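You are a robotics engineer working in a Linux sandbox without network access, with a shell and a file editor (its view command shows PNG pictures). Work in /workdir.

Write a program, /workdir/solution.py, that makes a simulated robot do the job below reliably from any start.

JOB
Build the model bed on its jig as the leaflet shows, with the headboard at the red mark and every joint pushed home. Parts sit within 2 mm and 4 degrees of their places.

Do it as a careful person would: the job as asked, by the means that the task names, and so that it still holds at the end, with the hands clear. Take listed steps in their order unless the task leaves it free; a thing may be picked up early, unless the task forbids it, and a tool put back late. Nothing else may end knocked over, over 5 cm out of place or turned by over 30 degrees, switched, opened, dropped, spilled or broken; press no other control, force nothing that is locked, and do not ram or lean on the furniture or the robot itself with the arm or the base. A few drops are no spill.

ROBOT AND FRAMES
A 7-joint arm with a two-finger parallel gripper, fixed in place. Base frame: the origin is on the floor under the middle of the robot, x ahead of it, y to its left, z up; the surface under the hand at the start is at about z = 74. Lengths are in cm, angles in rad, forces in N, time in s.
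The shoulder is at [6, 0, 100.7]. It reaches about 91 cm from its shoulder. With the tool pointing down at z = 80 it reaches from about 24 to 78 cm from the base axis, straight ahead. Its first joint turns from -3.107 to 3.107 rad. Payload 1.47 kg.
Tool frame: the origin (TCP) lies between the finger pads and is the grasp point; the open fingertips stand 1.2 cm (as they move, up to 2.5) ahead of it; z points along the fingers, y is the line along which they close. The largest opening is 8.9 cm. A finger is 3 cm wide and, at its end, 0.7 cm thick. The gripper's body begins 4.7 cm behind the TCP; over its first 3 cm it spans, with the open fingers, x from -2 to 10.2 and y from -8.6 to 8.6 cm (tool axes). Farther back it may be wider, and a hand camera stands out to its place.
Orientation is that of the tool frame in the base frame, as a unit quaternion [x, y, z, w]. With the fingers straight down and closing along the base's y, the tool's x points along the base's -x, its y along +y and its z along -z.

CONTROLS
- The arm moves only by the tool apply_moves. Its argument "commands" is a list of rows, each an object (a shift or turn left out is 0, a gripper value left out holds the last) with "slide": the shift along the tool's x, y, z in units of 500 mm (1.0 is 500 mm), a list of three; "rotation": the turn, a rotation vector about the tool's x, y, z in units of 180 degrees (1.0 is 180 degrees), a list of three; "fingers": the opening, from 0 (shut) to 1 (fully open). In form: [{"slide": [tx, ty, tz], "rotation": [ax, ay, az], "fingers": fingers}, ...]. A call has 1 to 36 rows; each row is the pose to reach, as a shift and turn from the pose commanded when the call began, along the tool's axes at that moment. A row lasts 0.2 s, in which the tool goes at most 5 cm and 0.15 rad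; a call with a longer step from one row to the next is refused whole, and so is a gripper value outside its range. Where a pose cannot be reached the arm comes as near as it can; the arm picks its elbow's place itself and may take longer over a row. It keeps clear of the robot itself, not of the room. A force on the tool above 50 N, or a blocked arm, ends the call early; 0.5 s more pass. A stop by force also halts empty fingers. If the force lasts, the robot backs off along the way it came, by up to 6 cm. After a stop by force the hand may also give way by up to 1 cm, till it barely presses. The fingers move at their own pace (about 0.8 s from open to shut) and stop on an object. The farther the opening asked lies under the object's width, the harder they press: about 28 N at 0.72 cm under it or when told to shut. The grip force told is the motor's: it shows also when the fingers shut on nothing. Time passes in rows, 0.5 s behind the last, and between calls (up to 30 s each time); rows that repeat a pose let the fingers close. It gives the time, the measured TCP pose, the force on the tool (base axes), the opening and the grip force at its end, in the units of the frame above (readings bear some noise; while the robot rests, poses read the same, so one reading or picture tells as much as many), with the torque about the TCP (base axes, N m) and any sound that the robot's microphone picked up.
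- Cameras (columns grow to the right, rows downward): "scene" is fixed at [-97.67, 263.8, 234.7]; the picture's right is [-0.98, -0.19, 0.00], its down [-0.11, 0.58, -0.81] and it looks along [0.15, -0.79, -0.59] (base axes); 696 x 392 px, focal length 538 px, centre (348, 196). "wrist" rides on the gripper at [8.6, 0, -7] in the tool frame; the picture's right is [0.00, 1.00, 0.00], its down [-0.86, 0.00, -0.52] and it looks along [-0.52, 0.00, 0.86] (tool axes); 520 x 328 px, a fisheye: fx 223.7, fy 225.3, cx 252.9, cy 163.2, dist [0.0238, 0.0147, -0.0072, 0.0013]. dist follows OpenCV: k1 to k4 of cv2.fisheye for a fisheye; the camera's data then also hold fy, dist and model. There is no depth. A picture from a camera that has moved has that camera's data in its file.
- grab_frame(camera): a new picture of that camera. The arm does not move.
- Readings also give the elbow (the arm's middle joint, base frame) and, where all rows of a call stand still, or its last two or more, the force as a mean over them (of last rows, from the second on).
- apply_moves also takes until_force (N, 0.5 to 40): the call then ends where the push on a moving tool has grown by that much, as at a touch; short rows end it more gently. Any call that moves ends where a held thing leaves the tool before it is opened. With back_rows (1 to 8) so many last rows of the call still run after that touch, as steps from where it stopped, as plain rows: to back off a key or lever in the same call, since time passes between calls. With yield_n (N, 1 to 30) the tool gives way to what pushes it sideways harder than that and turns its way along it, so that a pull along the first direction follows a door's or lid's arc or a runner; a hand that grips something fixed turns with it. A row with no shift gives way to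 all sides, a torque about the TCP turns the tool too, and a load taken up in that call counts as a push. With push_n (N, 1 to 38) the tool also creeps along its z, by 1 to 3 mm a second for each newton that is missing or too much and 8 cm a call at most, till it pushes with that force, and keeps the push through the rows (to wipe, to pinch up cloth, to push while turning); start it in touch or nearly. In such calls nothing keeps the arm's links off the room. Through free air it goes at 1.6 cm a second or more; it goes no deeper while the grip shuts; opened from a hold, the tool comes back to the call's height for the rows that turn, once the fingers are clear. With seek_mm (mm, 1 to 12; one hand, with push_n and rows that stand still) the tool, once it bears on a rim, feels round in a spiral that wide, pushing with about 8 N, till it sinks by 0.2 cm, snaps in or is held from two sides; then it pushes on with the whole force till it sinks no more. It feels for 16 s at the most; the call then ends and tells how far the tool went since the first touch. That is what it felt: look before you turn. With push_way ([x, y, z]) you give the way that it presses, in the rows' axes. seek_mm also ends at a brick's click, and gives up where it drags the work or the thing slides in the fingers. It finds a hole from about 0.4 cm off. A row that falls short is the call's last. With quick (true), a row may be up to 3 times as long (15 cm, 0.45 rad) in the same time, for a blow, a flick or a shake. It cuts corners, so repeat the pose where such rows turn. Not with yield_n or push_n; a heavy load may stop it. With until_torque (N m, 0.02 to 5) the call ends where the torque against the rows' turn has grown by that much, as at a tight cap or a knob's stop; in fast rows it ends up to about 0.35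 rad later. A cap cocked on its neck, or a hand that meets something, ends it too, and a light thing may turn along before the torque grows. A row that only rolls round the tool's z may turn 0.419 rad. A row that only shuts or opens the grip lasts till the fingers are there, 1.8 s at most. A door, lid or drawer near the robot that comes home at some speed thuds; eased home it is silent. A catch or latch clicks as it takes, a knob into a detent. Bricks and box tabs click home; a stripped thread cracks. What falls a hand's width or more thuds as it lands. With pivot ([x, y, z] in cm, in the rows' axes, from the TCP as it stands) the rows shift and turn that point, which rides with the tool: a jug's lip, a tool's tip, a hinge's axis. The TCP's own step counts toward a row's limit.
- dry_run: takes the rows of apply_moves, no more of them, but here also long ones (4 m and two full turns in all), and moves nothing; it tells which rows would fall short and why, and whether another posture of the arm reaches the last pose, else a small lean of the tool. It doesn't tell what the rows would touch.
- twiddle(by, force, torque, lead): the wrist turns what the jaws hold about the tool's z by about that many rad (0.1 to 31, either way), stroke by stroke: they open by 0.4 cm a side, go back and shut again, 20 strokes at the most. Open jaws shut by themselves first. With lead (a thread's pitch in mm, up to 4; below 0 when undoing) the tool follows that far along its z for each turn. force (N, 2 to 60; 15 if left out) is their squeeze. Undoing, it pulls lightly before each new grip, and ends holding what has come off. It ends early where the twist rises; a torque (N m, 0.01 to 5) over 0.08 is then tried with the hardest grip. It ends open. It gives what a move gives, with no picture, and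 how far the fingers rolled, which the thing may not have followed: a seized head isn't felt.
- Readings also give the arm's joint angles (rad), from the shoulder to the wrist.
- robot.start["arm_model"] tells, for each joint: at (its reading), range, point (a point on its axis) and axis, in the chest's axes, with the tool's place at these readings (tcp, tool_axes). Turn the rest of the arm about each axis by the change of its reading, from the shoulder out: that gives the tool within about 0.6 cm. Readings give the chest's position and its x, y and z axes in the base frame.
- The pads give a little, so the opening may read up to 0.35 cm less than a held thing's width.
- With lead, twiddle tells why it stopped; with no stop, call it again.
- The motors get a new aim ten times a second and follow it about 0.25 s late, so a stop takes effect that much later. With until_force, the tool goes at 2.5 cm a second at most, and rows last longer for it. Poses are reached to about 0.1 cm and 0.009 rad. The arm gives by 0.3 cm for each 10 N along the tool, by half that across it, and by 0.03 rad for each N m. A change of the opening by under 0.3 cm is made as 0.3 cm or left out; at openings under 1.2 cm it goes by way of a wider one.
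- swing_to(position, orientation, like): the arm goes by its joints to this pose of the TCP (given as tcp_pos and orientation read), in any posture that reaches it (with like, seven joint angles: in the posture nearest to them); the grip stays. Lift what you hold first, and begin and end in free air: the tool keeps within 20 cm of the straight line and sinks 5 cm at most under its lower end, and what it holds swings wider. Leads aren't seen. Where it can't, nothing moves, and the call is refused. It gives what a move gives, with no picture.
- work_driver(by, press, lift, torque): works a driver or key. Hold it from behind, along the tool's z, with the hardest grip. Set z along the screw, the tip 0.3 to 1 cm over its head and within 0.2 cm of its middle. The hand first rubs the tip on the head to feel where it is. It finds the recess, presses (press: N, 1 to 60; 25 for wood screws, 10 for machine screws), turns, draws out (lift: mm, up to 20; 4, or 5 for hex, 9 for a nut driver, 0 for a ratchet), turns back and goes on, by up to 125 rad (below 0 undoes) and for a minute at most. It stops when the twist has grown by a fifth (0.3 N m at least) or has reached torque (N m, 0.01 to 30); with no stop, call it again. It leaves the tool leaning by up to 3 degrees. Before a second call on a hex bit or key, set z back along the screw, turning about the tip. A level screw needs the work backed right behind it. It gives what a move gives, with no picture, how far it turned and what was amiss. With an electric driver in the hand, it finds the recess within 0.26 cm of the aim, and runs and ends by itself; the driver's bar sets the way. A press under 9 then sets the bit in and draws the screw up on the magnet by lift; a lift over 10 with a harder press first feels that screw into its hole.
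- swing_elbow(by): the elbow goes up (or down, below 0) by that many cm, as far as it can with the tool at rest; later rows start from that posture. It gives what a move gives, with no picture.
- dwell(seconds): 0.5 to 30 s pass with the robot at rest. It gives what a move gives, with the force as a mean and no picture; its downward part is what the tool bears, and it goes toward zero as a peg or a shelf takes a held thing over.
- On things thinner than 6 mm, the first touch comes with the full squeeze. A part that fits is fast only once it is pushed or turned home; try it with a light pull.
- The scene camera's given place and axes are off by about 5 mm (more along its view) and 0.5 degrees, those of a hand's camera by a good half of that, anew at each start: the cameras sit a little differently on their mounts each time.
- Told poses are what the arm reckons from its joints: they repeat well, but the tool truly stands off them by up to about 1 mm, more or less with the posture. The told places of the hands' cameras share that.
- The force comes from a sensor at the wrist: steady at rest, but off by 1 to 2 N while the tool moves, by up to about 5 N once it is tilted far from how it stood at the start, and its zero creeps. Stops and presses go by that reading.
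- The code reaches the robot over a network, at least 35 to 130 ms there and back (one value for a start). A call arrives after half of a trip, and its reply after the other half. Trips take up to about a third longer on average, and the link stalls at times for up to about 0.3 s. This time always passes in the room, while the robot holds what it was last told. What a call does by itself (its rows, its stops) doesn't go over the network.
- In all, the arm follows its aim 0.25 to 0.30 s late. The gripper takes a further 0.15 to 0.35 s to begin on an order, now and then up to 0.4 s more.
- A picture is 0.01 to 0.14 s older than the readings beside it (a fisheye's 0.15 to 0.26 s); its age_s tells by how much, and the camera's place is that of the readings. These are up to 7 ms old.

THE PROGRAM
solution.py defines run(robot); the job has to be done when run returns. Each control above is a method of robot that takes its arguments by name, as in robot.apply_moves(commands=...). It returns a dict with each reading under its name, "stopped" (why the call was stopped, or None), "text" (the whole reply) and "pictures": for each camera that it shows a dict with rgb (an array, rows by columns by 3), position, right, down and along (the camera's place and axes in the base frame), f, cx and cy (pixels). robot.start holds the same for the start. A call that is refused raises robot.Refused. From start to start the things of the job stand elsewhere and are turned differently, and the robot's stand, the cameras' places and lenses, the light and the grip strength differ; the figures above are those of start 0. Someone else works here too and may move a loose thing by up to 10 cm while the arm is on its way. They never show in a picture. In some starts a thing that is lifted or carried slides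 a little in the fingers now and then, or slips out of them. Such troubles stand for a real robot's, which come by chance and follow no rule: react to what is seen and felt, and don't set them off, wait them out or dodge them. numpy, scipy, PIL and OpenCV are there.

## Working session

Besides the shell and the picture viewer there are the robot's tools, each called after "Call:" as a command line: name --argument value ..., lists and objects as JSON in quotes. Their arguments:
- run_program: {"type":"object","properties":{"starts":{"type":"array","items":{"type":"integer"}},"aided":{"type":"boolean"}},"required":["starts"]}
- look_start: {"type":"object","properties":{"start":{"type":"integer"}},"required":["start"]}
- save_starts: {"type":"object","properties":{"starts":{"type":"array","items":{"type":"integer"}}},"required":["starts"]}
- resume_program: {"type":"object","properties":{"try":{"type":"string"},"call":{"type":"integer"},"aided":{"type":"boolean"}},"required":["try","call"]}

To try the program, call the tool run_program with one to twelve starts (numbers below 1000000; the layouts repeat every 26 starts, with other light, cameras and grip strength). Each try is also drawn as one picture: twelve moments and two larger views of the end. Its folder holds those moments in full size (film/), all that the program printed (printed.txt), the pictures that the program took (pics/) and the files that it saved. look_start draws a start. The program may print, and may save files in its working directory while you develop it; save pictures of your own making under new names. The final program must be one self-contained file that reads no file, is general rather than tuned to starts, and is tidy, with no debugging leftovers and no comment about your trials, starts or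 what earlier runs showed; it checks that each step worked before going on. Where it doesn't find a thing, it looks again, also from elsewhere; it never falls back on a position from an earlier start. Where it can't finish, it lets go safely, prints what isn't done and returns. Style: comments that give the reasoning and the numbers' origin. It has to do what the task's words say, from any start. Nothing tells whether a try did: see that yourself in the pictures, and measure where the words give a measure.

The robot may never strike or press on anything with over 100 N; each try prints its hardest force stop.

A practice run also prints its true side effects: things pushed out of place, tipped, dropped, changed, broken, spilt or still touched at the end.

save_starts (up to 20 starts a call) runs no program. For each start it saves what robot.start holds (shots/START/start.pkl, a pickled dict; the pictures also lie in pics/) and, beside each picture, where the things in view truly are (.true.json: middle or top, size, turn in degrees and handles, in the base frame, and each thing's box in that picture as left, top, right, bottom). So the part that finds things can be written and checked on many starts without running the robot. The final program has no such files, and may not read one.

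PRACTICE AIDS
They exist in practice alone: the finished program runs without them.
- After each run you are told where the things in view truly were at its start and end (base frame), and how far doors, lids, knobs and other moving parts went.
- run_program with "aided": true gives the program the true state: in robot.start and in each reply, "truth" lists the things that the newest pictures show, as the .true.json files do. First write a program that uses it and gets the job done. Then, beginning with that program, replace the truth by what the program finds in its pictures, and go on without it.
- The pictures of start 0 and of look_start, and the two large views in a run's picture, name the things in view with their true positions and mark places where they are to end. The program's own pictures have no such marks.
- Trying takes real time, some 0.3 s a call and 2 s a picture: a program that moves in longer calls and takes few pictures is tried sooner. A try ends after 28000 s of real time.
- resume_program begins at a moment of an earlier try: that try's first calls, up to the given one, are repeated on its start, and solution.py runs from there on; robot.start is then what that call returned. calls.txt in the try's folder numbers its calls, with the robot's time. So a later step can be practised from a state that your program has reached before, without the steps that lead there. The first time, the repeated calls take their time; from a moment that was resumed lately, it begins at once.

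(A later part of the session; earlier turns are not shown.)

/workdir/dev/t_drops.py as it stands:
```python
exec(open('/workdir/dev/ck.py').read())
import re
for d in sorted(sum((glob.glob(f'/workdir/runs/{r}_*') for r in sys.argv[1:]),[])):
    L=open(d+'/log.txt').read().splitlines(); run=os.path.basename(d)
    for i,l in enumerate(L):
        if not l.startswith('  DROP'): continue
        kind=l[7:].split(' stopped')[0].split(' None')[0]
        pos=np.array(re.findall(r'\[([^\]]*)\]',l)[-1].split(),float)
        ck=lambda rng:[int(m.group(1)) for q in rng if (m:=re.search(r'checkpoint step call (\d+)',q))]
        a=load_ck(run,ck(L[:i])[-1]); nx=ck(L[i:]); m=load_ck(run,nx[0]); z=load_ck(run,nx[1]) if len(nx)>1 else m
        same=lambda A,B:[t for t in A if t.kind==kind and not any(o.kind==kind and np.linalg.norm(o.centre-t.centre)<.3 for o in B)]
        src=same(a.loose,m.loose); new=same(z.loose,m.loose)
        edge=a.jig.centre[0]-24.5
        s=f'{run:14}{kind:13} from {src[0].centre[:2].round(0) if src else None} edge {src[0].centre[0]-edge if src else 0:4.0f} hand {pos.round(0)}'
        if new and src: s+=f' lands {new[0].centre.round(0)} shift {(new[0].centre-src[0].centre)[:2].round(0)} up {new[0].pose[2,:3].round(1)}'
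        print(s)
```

```bash
cd /workdir; sync; grep -h "draw in" runs/042_*/log.txt | awk '{print $NF}' | sort | uniq -c; grep "draw in" runs/042_*/log.txt | grep -v None; python3 dev/t_drops.py 042; grep -v "edge \[" runs/042_start142/log.txt | grep -m1 -A30 "^right side rail" | cut -c1-190 | grep -v "\[v"; grep -h -B3 "SLID" runs/042_start{142,144,160}/log.txt | cut -c1-150 | grep -v "\[v"
```

```text
     73 None
042_start141  slat          from [ 31. -14.] edge    1 hand [43.  2. 86.] lands [39. -2. 75.] shift [ 8. 12.] up [ 0.  1. -0.]
042_start141  slat          from [53. 57.] edge   24 hand [50. 41. 84.] lands [54. 46. 77.] shift [  1. -11.] up [-0. -0. -1.]
042_start141  post          from [ 38. -25.] edge    9 hand [55.  1. 93.] lands [ 54. -12.  75.] shift [15. 12.] up [-0.  1.  0.]
042_start141  post          from [34. 47.] edge    5 hand [51. -5. 92.] lands [52. -7. 76.] shift [ 18. -54.] up [-0.   1.   0.2]
042_start144  leg           from [36. -8.] edge    2 hand [40. -6. 83.] lands [36. -7. 77.] shift [0. 1.] up [ 0. -0.  1.]
042_start146  slat          from [ 56. -32.] edge   17 hand [63.  2. 86.] lands [ 62. -18.  74.] shift [ 6. 14.] up [-0.  0.  1.]
042_start156  beam          from [57. -4.] edge   18 hand [63.  4. 86.] lands [61. -3. 75.] shift [4. 1.] up [ 0.  1. -0.]
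042_start156  slat          from [64. 60.] edge   25 hand [58. 56. 82.] lands [64. 60. 75.] shift [-1.  0.] up [-0.  0.  1.]
042_start160  slat          from None edge    0 hand [41. -1. 79.]
042_start160  slat          from [46. -5.] edge   17 hand [47. -1. 84.] lands [46. -5. 74.] shift [ 0. -0.] up [-0. -0.  1.]
042_start160  cherry plank  from [55. 46.] edge   25 hand [54. 41. 90.] lands [55. 47. 75.] shift [0. 1.] up [0. 1. 0.]
042_start160  dark plank    from [54. 50.] edge   25 hand [54. 40. 92.] lands [54. 43. 75.] shift [-0. -7.] up [0. 0. 1.]
042_start160  cherry plank  from [55. 47.] edge   25 hand [45. -4. 91.] lands [ 35. -11.  75.] shift [-19. -58.] up [0. 0. 1.]
right side rail 242.2
   <checkpoint step call 119>
  see side rail True ev 168/195 42/46
 pick side rail cost 0.4 tilt 0.00 roll 0.00 moved [ 0.008  0.006 -0.   ] None w 1.2 21.7 [ 0.006 -0.037  0.023]
  free [-0.048  0.007 -0.013] gain 4.5 True
  hand [-0.047  0.02  -0.01   0.    -0.002  0.001] work [ 0.047 -0.002  0.03 ] ev 62/73 15/20
  free [-0.018  0.076 -0.016] gain 5.4 True
  hand [ 0.022  0.006  0.013 -0.003 -0.001  0.002] work [-0.001 -0.036 -0.024] ev 59/73 8/20
  align 2 [-0.071 -0.031  0.088  0.003 -0.     0.003]
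   <checkpoint hover call 130>
  lower stopped in row 14: [-0.051 -0.051  0.318  0.003 -0.     0.003] [-0.1 -0.3  1.1]
  EASE wiggle [-0.037 -0.094  0.308 -0.002 -0.002 -0.   ] [-2.5 -0.5  6.9] 269.2 None
  lower stopped in row 4:  [-0.041 -0.089  0.308 -0.003 -0.    -0.   ] [-0.2 -0.2  0.7]
  EASE feel_round [-0.43   0.063 -0.482 -0.006  0.003 -0.003] [ 0.5 -0.1  0.9] 284.9 stopped in row 3: it sank and bears again, or is held from two sides; the commanded pose is now the measu
  lower stopped in row 4:  [-0.41   0.033 -0.492 -0.006  0.003 -0.003] [-0.5 -0.1  1.2]
  measure side rail 1 [ 0.009 -0.365 -0.038] 0.012 ev 174/195 38/42
  measure side rail 5 [ 0.005 -0.345  0.001] 0.011 ev 1205/1440 235/303
  UNSEATED right side rail
 TROUBLE the part has to be put in again
right side rail 306.1
   <checkpoint step call 148>
  hand [ 0.001  0.01   0.001 -0.001  0.     0.   ] work [ 0.007 -0.012  0.011] ev 70/74 7/10
  free [ 0.308  0.476 -0.127] gain 44.8 False
  SLID
--
  draw in [2.5 0.  0. ] None
  SWING [ 50.81 -28.67  77.58] [ 49.846 -15.503  84.554] [-0.485  0.866 -0.342  1.381  0.581  1.497  0.375]
  free [-2.13   1.614 -0.003] gain 43.7 False
  SLID
--
  hand [ 0.001  0.021  0.003  0.004  0.001 -0.   ] work [-0.032  0.019  0.011] ev 141/190 19/21
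  free [0.085 1.878 0.051] gain 64.0 False
  SLID
--
  hand [-0.068  0.069 -0.016  0.     0.     0.001] work [-0.048 -0.027  0.048] ev 75/110 26/32
  draw in [  3.986 -10.252   0.   ] None
  free [0.005 0.275 0.001] gain 17.6 False
  SLID
--
  hand [ 0.025  0.023  0.005  0.01   0.    -0.001] work [0. 0. 0.] ev 105/156 13/15
  draw in [2.5 0.  0. ] None
  free [-0.262  0.417 -0.001] gain 22.6 True
  SLID
--
  hand [-0.036  0.075 -0.009  0.008 -0.    -0.   ] work [ 0.017 -0.003  0.053] ev 133/188 18/22
  free [-0.076  1.363  0.008] gain 40.0 False
  SLID
--
  hand [ 0.001 -0.034  0.004 -0.003 -0.     0.001] work [-0.006 -0.028  0.022] ev 70/74 6/9
  SWING [47.34 65.3  76.96] [35.717 35.027 79.507] [ 1.349  1.393 -0.525  0.644 -0.26   1.     1.522]
  free [ 0.42   0.361 -0.071] gain 18.2 False
  SLID
```

```bash
cd /workdir && cat dev/final.sh && wc -l dev/src/*.py
```

```text
#!/bin/bash
cd /workdir; cat dev/src/*.py | grep -v '#D$' > solution.py; python3 -m py_compile solution.py; rm -rf __pycache__
    79 dev/src/10_geom.py
   197 dev/src/20_parts.py
   209 dev/src/30_vision.py
   234 dev/src/35_find.py
   123 dev/src/37_space.py
   171 dev/src/40_arm.py
   105 dev/src/45_room.py
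   311 dev/src/50_plan.py
   619 dev/src/60_build.py
    12 dev/src/70_run.py
  2060 total
```

```bash
cd /workdir && grep -n "merit" dev/src/*.py
```

```text
dev/src/35_find.py:125:def merit(views, thing, scene):
dev/src/35_find.py:207:                        if not borne_out(near, thing, around) and merit(near, thing, around) > 150:
dev/src/35_find.py:210:                        tried[key] = thing, merit(near, thing, around), good
dev/src/35_find.py:222:    best, best_merit = None, 0
dev/src/35_find.py:230:            if (found - 0.15 * expected).sum() > best_merit:
dev/src/35_find.py:231:                best, best_merit = jig, (found - 0.15 * expected).sum()
dev/src/37_space.py:82:        return merit(views, thing, scene + [thing])
dev/src/37_space.py:116:                guesses.append((merit(near, guess, around + [guess]), guess))
dev/src/60_build.py:105:        before, gains = merit(views, thing, rest + [thing]), []
dev/src/60_build.py:109:            gains.append((merit(views, turned, rest + [turned]) - before - (12 if unlikely else 1), turned.pose))
dev/src/60_build.py:185:                leans = merit(near, leaning, rest + [leaning]) > 1.15 * merit(near, flat, rest + [flat])
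dev/src/60_build.py:237:        return seen, within or merit(views, seen, scene) < merit(views, thing, self.scene)
dev/src/60_build.py:261:            guesses.append((merit([view], guess, [guess]), guess.pose))
dev/src/60_build.py:264:        log("  free", change[[0, 2, 4]], f"gain {score - merit([view], held, [held]):.1f}", steady)  #D
dev/src/60_build.py:265:        if (slid(change) or not steady) and score > merit([view], held, [held]) + doubt:
```

```bash
cd /workdir && dev/final.sh && python3 dev/lint.py; sed -n 1,480p solution.py
```

```text
unused top {'run'}
unused def run
unused attrs set()
"""Builds the model bed on its jig, step by step as the leaflet shows.

The wrist camera surveys the bench, and models of the jig and the twenty parts are fitted to the
edges in its pictures; the same fit tells the camera's true place on the tool. Each part is then
gripped (by way of a lay-by if it is far off or the wrong way up), sighted in the fingers together
with the work, lowered into its joints under a light push, and measured where it sits. Whatever
has been moved, has slid or has fallen is sought again and taken from where it then lies.
"""

import collections
import contextlib
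import functools
import itertools

import cv2
import numpy as np
from numpy.linalg import inv as inverse
from scipy.spatial.transform import Rotation


# ----------------------------------------------------------------------------------------------
# Rigid transforms: 4 x 4 matrices, lengths in cm, angles in rad
# ----------------------------------------------------------------------------------------------

def frame(axes=np.eye(3), origin=(0, 0, 0)):
    pose = np.eye(4)
    pose[:3, :3], pose[:3, 3] = axes, origin
    return pose


def shift(x=0.0, y=0.0, z=0.0):
    return frame(origin=(x, y, z))


def turn(x=0.0, y=0.0, z=0.0):
    return frame(Rotation.from_rotvec((x, y, z)).as_matrix())


def carry(pose, points):
    return np.asarray(points, float) @ pose[:3, :3].T + pose[:3, 3]


def twist(pose):
    """Shift and rotation vector of a transform, as six numbers."""
    return np.r_[pose[:3, 3], Rotation.from_matrix(pose[:3, :3]).as_rotvec()]


def untwist(six):
    return shift(*six[:3]) @ turn(*six[3:])


def unit(vectors):
    vectors = np.asarray(vectors, float)
    return vectors / (np.linalg.norm(vectors, axis=-1, keepdims=True) + 1e-12)


def wrap(angle):
    return (angle + np.pi) % (2 * np.pi) - np.pi


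def corners(low, high):
    return np.array(list(itertools.product(*zip(low, high))), float)


def lattice(low, high, spacing):
    """Points on the faces of a box."""
    ticks = [np.linspace(a, b, int(np.ceil((b - a) / spacing)) + 1) for a, b in zip(low, high)]
    points = np.stack(np.meshgrid(*ticks), -1).reshape(-1, 3)
    return points[(np.isclose(points, low) | np.isclose(points, high)).any(1)]


QUARTER_TURNS = sorted(np.round(Rotation.create_group("O").as_matrix()) + 0.0, key=lambda axes: -np.trace(axes))


def tool_pose(position, yaw, lean=0.0):
    """The tool with its camera side towards yaw; lean swings the fingertips that way too."""
    return shift(*position) @ turn(z=yaw) @ turn(y=-lean) @ turn(x=np.pi)


# ----------------------------------------------------------------------------------------------
# The kit. Sizes are measured on the parts. A part's frame has its origin in the middle of its
# underside as it sits in the bed, x along it and z up; one-sided pockets open towards +y.
# ----------------------------------------------------------------------------------------------

class Shape:
    """A block with rectangular cuts: its solid cells, and points along its edges."""

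    SPACING = 0.3

    def __init__(self, wood, size, cuts=()):
        self.wood, self.size = wood, np.array(size, float)
        self.low, self.high = self.size * (-0.5, -0.5, 0), self.size * (0.5, 0.5, 1)
        self.centre = (self.low + self.high) / 2
        cuts = [np.clip(np.array(cut, float).T, self.low, self.high) for cut in cuts]
        planes = [np.unique(np.round([self.low[a], self.high[a], *(v for c in cuts for v in c[:, a])], 4))
                  for a in range(3)]
        middles = np.stack(np.meshgrid(*[(p[1:] + p[:-1]) / 2 for p in planes], indexing="ij"), -1)
        solid = np.ones(middles.shape[:3], bool)
        for low, high in cuts:
            solid &= ~((middles > low) & (middles < high)).all(-1)
        self.cells = self._cells(planes, solid)
        self.points, self.tangents = self._edges(planes, solid)
        # The quarter turns, sorted by how the part then looks; the first lot leaves it as it is.
        looks = {}
        for axes in QUARTER_TURNS:
            look = np.round((self.points - self.centre) @ axes.T, 3)
            looks.setdefault(frozenset(map(tuple, look)), []).append(frame(axes) @ shift(*-self.centre))
        self.attitudes = [same[0] for same in looks.values()]
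        self.symmetries = [shift(*self.centre) @ pose for pose in next(iter(looks.values()))]

    def solid(self, points):
        points = points[..., None, :]
        return ((points > self.cells[:, 0]) & (points < self.cells[:, 1])).all(-1).any(-1)

    def core(self):
        """Points all through the wood, none nearer than 0.25 cm to its surface."""
        ticks = [np.linspace(a + 0.26, b - 0.26, int((b - a) / 0.4)) for a, b in zip(self.low, self.high)]
        points = np.stack(np.meshgrid(*ticks), -1).reshape(-1, 3)
        return points[self.solid(points[:, None] + corners((-0.25,) * 3, (0.25,) * 3)).all(1)]

    def pieces(self):
        """The corners of the block's pieces, cut every 3 cm or less."""
        ticks = [np.linspace(a, b, int(np.ceil((b - a) / 3)) + 1) for a, b in zip(self.low, self.high)]
        return np.array([corners(*zip(*spans)) for spans in itertools.product(*map(itertools.pairwise, ticks))])

    def extent(self, pose):
        return np.abs(pose[:3, :3]) @ self.size

    @staticmethod
    def _cells(planes, solid):
        """The solid as few boxes, each grown along x, y and z in turn."""
        left, cells = solid.copy(), []
        while left.any():
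            low = np.argwhere(left)[0]
            high = low + 1
            for axis in range(3):
                while high[axis] < solid.shape[axis]:
                    wider = high + np.eye(3, dtype=int)[axis]
                    if not solid[tuple(map(slice, low, wider))].all():
                        break
                    high = wider
            left[tuple(map(slice, low, high))] = False
            cells.append([[planes[a][index[a]] for a in range(3)] for index in (low, high)])
        return np.array(cells)

    def _edges(self, planes, solid):
        """A grid line is an edge where one or three of the four cells round it are solid."""
        points, tangents = [], []
        for a in range(3):
            b, c = (a + 1) % 3, (a + 2) % 3
            grid = np.pad(solid, 1).transpose(a, b, c).astype(int)
            around = grid[:, :-1, :-1] + grid[:, 1:, :-1] + grid[:, :-1, 1:] + grid[:, 1:, 1:]
            for i, j, k in np.argwhere(around % 2):
                start, end = planes[a][i - 1], planes[a][i]
                count = max(1, round((end - start) / self.SPACING))
                for share in (np.arange(count) + 0.5) / count:
                    points.append(np.roll([start + share * (end - start), planes[b][j], planes[c][k]], a))
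                    tangents.append(np.eye(3)[a])
        return np.array(points), np.array(tangents)


def about(middle, width):
    return middle - width / 2, middle + width / 2


THROUGH = (-99, 99)
SLOT = 1.29                 # every slot for a 1.2 cm rail: under half a millimetre of play a side
LEG_X, LEG_Y = 11.5, 8.5    # the legs, from the middle of the jig; x points to the red mark
MARK_X = 13.7
POST_Y = 5.5
SLAT_PITCH = 3.8
POCKET_FLOOR = 1.0          # above the bench

LAPS = [(about(x, SLOT), THROUGH, (-1, 1.3)) for x in (-LEG_Y, LEG_Y)]
BEAM_POCKET = [(about(0, SLOT), (-0.11, 1), (0.6, 9))]
WAISTS = [(about(x, 2.1), y, THROUGH) for x in (-POST_Y, POST_Y) for y in ((-1, -0.4), (0.4, 1))]
SHAPES = {
    "jig": Shape("pale", (29.6, 22.6, 1.8),
                 [(about(x, 3.3), about(y, 3.3), (POCKET_FLOOR, 9))
                  for x in (-LEG_X, LEG_X) for y in (-LEG_Y, LEG_Y)]),
    "leg": Shape("cherry", (3.2, 3.2, 5.6),
                 [(about(0, SLOT), THROUGH, (3, 9)), (THROUGH, about(0, SLOT), (3, 9))]),
    "side rail": Shape("cherry", (28.2, 1.2, 2.6),
                       [(about(x, SLOT), THROUGH, (1.3, 9)) for x in (-LEG_X, LEG_X)]
                       + [(about(k * SLAT_PITCH, 1.7), (-0.11, 1), (2, 9)) for k in range(-2, 3)]),
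    "foot rail": Shape("cherry", (22.2, 1.2, 2.6), LAPS + BEAM_POCKET),
    "head rail": Shape("cherry", (22.2, 1.2, 2.6), LAPS + BEAM_POCKET
                       + [(about(x, 2.1), THROUGH, (2, 9)) for x in (-POST_Y, POST_Y)]),
    "beam": Shape("pale", (23.1, 1.2, 1.37)),
    "slat": Shape("pale", (17.1, 1.6, 1.0)),
    "post": Shape("cherry", (2.0, 2.4, 11.2),
                  [(THROUGH, about(0, SLOT), (-1, 1.8)), (THROUGH, about(0, 0.88), (3.4, 99))]),
    "cherry plank": Shape("cherry", (20.6, 1.2, 2.4), WAISTS),
    "dark plank": Shape("dark", (20.6, 1.2, 2.4), WAISTS),
    "cap": Shape("cherry", (21.6, 3.4, 1.4), [(about(x, 2.1), about(0, 2.5), (-1, 0.6)) for x in (-POST_Y, POST_Y)]),
}


class Step:
    """A step of the leaflet: the part, its seat on the jig, and how far it slides in."""

    def __init__(self, name, kind, seat, entry):
        self.name, self.kind, self.seat, self.entry = name, kind, seat, entry


RAIL_Z = POCKET_FLOOR + 3.0
ACROSS = turn(z=np.pi / 2)

STEPS = (
    [Step(f"{side} {end} leg", "leg", shift(x, y, POCKET_FLOOR), 1.8 - POCKET_FLOOR)
     for side, y in (("right", -LEG_Y), ("left", LEG_Y)) for end, x in (("foot", -LEG_X), ("head", LEG_X))]
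    + [Step("right side rail", "side rail", shift(0, -LEG_Y, RAIL_Z), 2.6),
       Step("left side rail", "side rail", shift(0, LEG_Y, RAIL_Z) @ turn(z=np.pi), 2.6),
       Step("foot rail", "foot rail", shift(-LEG_X, 0, RAIL_Z) @ inverse(ACROSS), 2.6),
       Step("head rail", "head rail", shift(LEG_X, 0, RAIL_Z) @ ACROSS, 2.6),
       Step("centre beam", "beam", shift(0, 0, RAIL_Z + 0.6), 2.0)]
    + [Step(f"slat {k + 3}", "slat", shift(k * SLAT_PITCH, 0, RAIL_Z + 2.0) @ ACROSS, 0.6) for k in range(-2, 3)]
    + [Step(f"{side} post", "post", shift(LEG_X, y, RAIL_Z + 0.2) @ ACROSS, 2.4)
       for side, y in (("right", -POST_Y), ("left", POST_Y))]
    + [Step(f"plank {k + 1}", f"{wood} plank", shift(LEG_X, 0, RAIL_Z + 3.6 + 2.4 * k) @ ACROSS, 7.8 - 2.4 * k)
       for k, wood in enumerate(("cherry", "dark", "cherry"))]
    + [Step("cap", "cap", shift(LEG_X, 0, RAIL_Z + 10.8) @ ACROSS, 0.6)])


class Thing:
    """One piece of the kit and where it is believed to be."""

    def __init__(self, kind, pose):
        self.kind, self.shape, self.pose = kind, SHAPES[kind], pose
        self.failed_holds = []          # the tool's poses in its frame at grips that went wrong
        self.sure = False               # put there by the hand, or doubted once and seen there again
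        self.seen_all_round = False     # where it lies now, to tell which way round that is

    def at(self, pose):
        """The same piece elsewhere, for planning ahead."""
        other = Thing(self.kind, pose)
        other.failed_holds = self.failed_holds
        return other

    @property
    def centre(self):
        return carry(self.pose, self.shape.centre)

    @property
    def lengthwise(self):
        return self.pose[:3, self.shape.size.argmax()]

    def corners(self):
        return carry(self.pose, corners(self.shape.low, self.shape.high))

    def distance(self, points):
        """From the points to the thing's outer block."""
        local = carry(inverse(self.pose), points)
        return np.linalg.norm(local - np.clip(local, self.shape.low, self.shape.high), axis=-1)

    def hides(self, points, eye):
        """Which of the points it hides from the eye."""
        back = inverse(self.pose)
        start = carry(back, points)
        rate = 1 / (carry(back, eye) - start + 1e-9)

        def inside(low, high, start, rate):
            one, two = (low - start) * rate, (high - start) * rate
            return np.maximum(one, two).min(-1).clip(max=1) - np.minimum(one, two).max(-1).clip(min=0)

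        # A sight line has to run through wood for a little way: a point on an edge only grazes it.
        hidden = inside(self.shape.low, self.shape.high, start, rate) > 2e-3
        cells = self.shape.cells
        if len(cells) > 1 and hidden.any():
            depth = inside(cells[:, 0], cells[:, 1], start[hidden, None], rate[hidden, None])
            hidden[hidden] = (depth > 2e-3).any(1)
        return hidden


# ----------------------------------------------------------------------------------------------
# Seeing: the wrist camera, and fitting the parts' edges to its pictures
# ----------------------------------------------------------------------------------------------

FULL_OPENING = 8.88


def tip_reach(opening):
    """How far the fingertips stand ahead of the TCP: they swing on 5.5 cm links, from the given
    1.2 cm when open to the given 2.5 cm when nearly shut."""
    return np.sqrt(5.5 ** 2 - (3.55 - (FULL_OPENING - opening) / 2) ** 2) - 3.0


def finger_boxes(opening):
    """Pad, rib, knuckle and links of both fingers, as (low, high) in the tool frame."""
    tip, inner = tip_reach(opening), opening / 2
    boxes = []
    for half_width, thick, first, last in ((1.5, 0.7, 0, 4), (0.7, 1.2, 1.8, 4), (1.9, 2.2, 4, 7)):
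        for side in (-1, 1):
            near, far = sorted((side * inner, side * (inner + thick)))
            boxes.append(((-half_width, near, tip - last), (half_width, far, tip - first)))
    return boxes


class Camera:
    """The fisheye and its place on the tool."""

    def __init__(self, picture, tool):
        self.focal = np.array([picture["f"], picture["fy"]])
        self.middle = np.array([picture["cx"], picture["cy"]])
        self.bend = np.r_[np.array(picture["dist"])[::-1], 1]
        axes = np.array([picture["right"], picture["down"], picture["along"]]).T
        self.told = inverse(tool) @ frame(Rotation.from_matrix(axes).as_matrix(), picture["position"])
        self.mount = self.told.copy()

    def project(self, local):
        radius = np.hypot(local[..., 0], local[..., 1]) + 1e-9
        angle = np.minimum(np.arctan2(radius, local[..., 2]), 1.6)
        scale = angle * np.polyval(self.bend, angle ** 2) / radius
        return local[..., :2] * scale[..., None] * self.focal + self.middle

    def rays(self, pixels):
        flat = (pixels - self.middle) / self.focal
        angle = radius = np.linalg.norm(flat, axis=-1, keepdims=True) + 1e-9
        for _ in range(8):
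            angle = radius / np.polyval(self.bend, angle ** 2)
        return np.concatenate([flat / radius * np.sin(angle), np.cos(angle)], -1)


class View:
    """A picture, the tool's pose when it was taken, and which pixels show the room."""

    def __init__(self, camera, rgb, tool, opening):
        self.camera, self.tool, self.opening = camera, tool.copy(), opening
        self.image = rgb.astype(np.float32)
        self.slack = np.zeros(6)    # fitted error of the tool's reading, in the camera's axes
        self.free = self.unblocked()

    def unblocked(self):
        """The pixels that do not show the hand, going by the camera's mount as it is known now."""
        camera, opening = self.camera, self.opening
        blocked = np.zeros(self.image.shape[:2], np.uint8)
        for low, high in finger_boxes(opening):
            outline = camera.project(carry(inverse(camera.mount), corners(low, high)))
            cv2.fillConvexPoly(blocked, cv2.convexHull(np.round(outline).astype(np.int32)), 1)
        rows, columns = np.indices(blocked.shape)
        # The image circle ends 1.13 focal lengths out; links and housing fill the lowest rows.
        across, down = (columns - camera.middle[0]) / camera.focal[0], (rows - camera.middle[1]) / camera.focal[1]
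        blocked[(np.hypot(across, down) > 1.12) | (down > 0.58)] = 1
        blocked[(down > 0.4) & (np.abs(across) > opening / 22) & (np.abs(across) < 0.8)] = 1
        blocked[[0, -1]] = blocked[:, [0, -1]] = 1
        return cv2.dilate(blocked, np.ones((7, 7), np.uint8)) == 0

    @property
    def pose(self):
        return self.tool @ self.camera.mount @ untwist(self.slack)

    def pixels(self, points):
        return self.camera.project(carry(inverse(self.pose), points))

    def shows(self, pixels, besides=()):
        """Whether the pixels show the room, and something else in it than those things."""
        free = self.free.astype(np.uint8)
        for thing in besides:
            # The fisheye bends long edges, so the outline is drawn piece by piece.
            for outline in self.pixels(carry(thing.pose, thing.shape.pieces)):
                cv2.fillConvexPoly(free, cv2.convexHull(np.round(outline).astype(np.int32)), 0)
        index = np.clip(np.round(pixels).astype(int), 0, np.array(free.shape[::-1]) - 1)
        return free[index[..., 1], index[..., 0]] > 0

    def colours(self, pixels, how=cv2.INTER_LINEAR):
        """The picture at a two-dimensional array of pixels."""
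        return cv2.remap(self.image, pixels.astype(np.float32), None, how, borderMode=cv2.BORDER_REPLICATE)

    def visible(self, points, scene):
        seen = self.shows(self.pixels(points))
        eye = self.pose[:3, 3]
        for thing in scene:
            if seen.any():
                seen[seen] = ~thing.hides(points[seen], eye)
        return seen

    def edges(self, points, tangents, reach):
        """Look across each edge point, up to reach pixels to both sides, for the colour step that
        is most likely it. Gives the pixels found, their distances and how clear the steps are."""
        pixels = self.pixels(points)
        along = self.pixels(points + 0.01 * tangents) - pixels
        end_on = np.linalg.norm(along, axis=1) < 0.025
        along = unit(along)
        across = along[:, ::-1] * (-1, 1)
        offsets = np.arange(-reach - 1, reach + 1.01, 0.5)
        line = pixels[:, None] + offsets[:, None] * across[:, None]
        profile = sum(self.colours(line + k * along[:, None], cv2.INTER_CUBIC) for k in (-1.2, 0, 1.2)) / 3
        # Steps count against the local brightness, so that shadow and exposure do not matter.
        steps = np.linalg.norm(profile[:, 2:] - profile[:, :-2], axis=2)
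        steps /= np.linalg.norm(profile.mean(1), axis=1, keepdims=True) + 20
        peak, offsets = steps[:, 1:-1], offsets[2:-2]
        score = ((peak >= steps[:, :-2]) & (peak > steps[:, 2:])) * peak * np.exp(-0.5 * (offsets / reach) ** 2)
        best = np.arange(len(points)), score.argmax(1)
        # The lens blurs light, not pixel values, which draws a step 0.2 pixels to its dark side.
        light = np.abs(profile) ** 1.7
        light = np.linalg.norm(light[:, 2:] - light[:, :-2], axis=2)
        before, middle, after = (light[best[0], best[1] + k] for k in range(3))
        curvature = np.minimum(before - 2 * middle + after, -1e-9)
        offset = offsets[best[1]] + np.clip(0.25 * (before - after) / curvature, -0.5, 0.5)
        # Wood grain makes steps of about 0.02 per pixel, a good edge 0.1 or more.
        clarity = np.where((score[best] > 0.02) & ~end_on, np.minimum(peak[best] / 0.1, 1), 0)
        return pixels + offset[:, None] * across, offset, clarity


class Body:
    """Things that a fit moves as one. The give is how far they may be off (one standard deviation
    for each of three shifts and three turns) about the anchor, along the anchor's axes."""

    def __init__(self, things, give, anchor=None):
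        self.things, self.give = things, np.array(give, float)
        self.anchor = shift(*things[0].centre) if anchor is None else anchor
        self.moved = np.zeros(6)
        self.origins = [thing.pose for thing in things]

    def nudge(self, step):
        self.moved += step
        motion = self.anchor @ untwist(self.moved) @ inverse(self.anchor)
        for thing, origin in zip(self.things, self.origins):
            thing.pose = motion @ origin


def sightings(view, thing, scene):
    """The thing's edge points that the view should show, and their directions."""
    points = carry(thing.pose, thing.shape.points)
    seen = view.visible(points, scene)
    return points[seen], thing.shape.tangents[seen] @ thing.pose[:3, :3].T


def fit(views, bodies, scene, reaches, calibrate=False):
    """Move the bodies till their edges lie on those in the views: one robust Gauss-Newton step
    for each search reach (pixels). With calibrate, the camera's mount and the errors of the
    tool's readings are fitted too. Returns each body's remaining standard deviations."""
    camera = views[0].camera
    give = [body.give for body in bodies]
    if calibrate:
        # The mount is told to about 3 mm and 0.3 degrees; readings differ by some 0.3 mm.
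        give += [(0.4,) * 3 + (0.006,) * 3] + [(0.03,) * 3 + (0.001,) * 3] * len(views)
    stiffness = 1 / np.concatenate(give) ** 2
    mount_index = 6 * len(bodies)
    sighted = {}
    for round_, reach in enumerate(reaches):
        normal, slope = np.diag(stiffness), np.zeros(len(stiffness))
        for v, view in enumerate(views):
            eye = view.pose
            for b, body in enumerate(bodies):
                for thing in body.things:
                    if round_ % 3 == 0:
                        sighted[v, thing] = view.visible(carry(thing.pose, thing.shape.points), scene)
                    seen = sighted[v, thing]
                    if not seen.any():
                        continue
                    points = carry(thing.pose, thing.shape.points[seen])
                    tangents = thing.shape.tangents[seen] @ thing.pose[:3, :3].T
                    found, _, clarity = view.edges(points, tangents, reach)
                    # The miss, in pixels, of each point from the plane through the found edge.
                    sight = points - eye[:3, 3]
                    plane = unit(np.cross(camera.rays(found) @ eye[:3, :3].T, tangents))
                    plane *= camera.focal[0] / np.linalg.norm(sight, axis=1, keepdims=True)
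                    miss = (plane * sight).sum(1)
                    weight = clarity / (1 + (miss / (reach / 4)) ** 2) ** 2
                    axes = body.anchor[:3, :3]
                    rates = [plane @ axes, np.cross(points - body.anchor[:3, 3], plane) @ axes]
                    index = list(range(6 * b, 6 * b + 6))
                    if calibrate:
                        rates += [-plane @ eye[:3, :3], np.cross(plane, sight) @ eye[:3, :3]] * 2
                        index += [*range(mount_index, mount_index + 6),
                                  *range(mount_index + 6 * v + 6, mount_index + 6 * v + 12)]
                    rates = np.hstack(rates)
                    normal[np.ix_(index, index)] += rates.T @ (rates * weight[:, None])
                    slope[index] += rates.T @ (weight * miss)
        state = [body.moved for body in bodies]
        if calibrate:
            state += [twist(inverse(camera.told) @ camera.mount)] + [view.slack for view in views]
        step = -np.linalg.solve(normal, slope + stiffness * np.concatenate(state)).reshape(-1, 6)
        for body, part in zip(bodies, step):
            body.nudge(part)
        if calibrate:
            camera.mount = camera.mount @ untwist(step[len(bodies)])
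```

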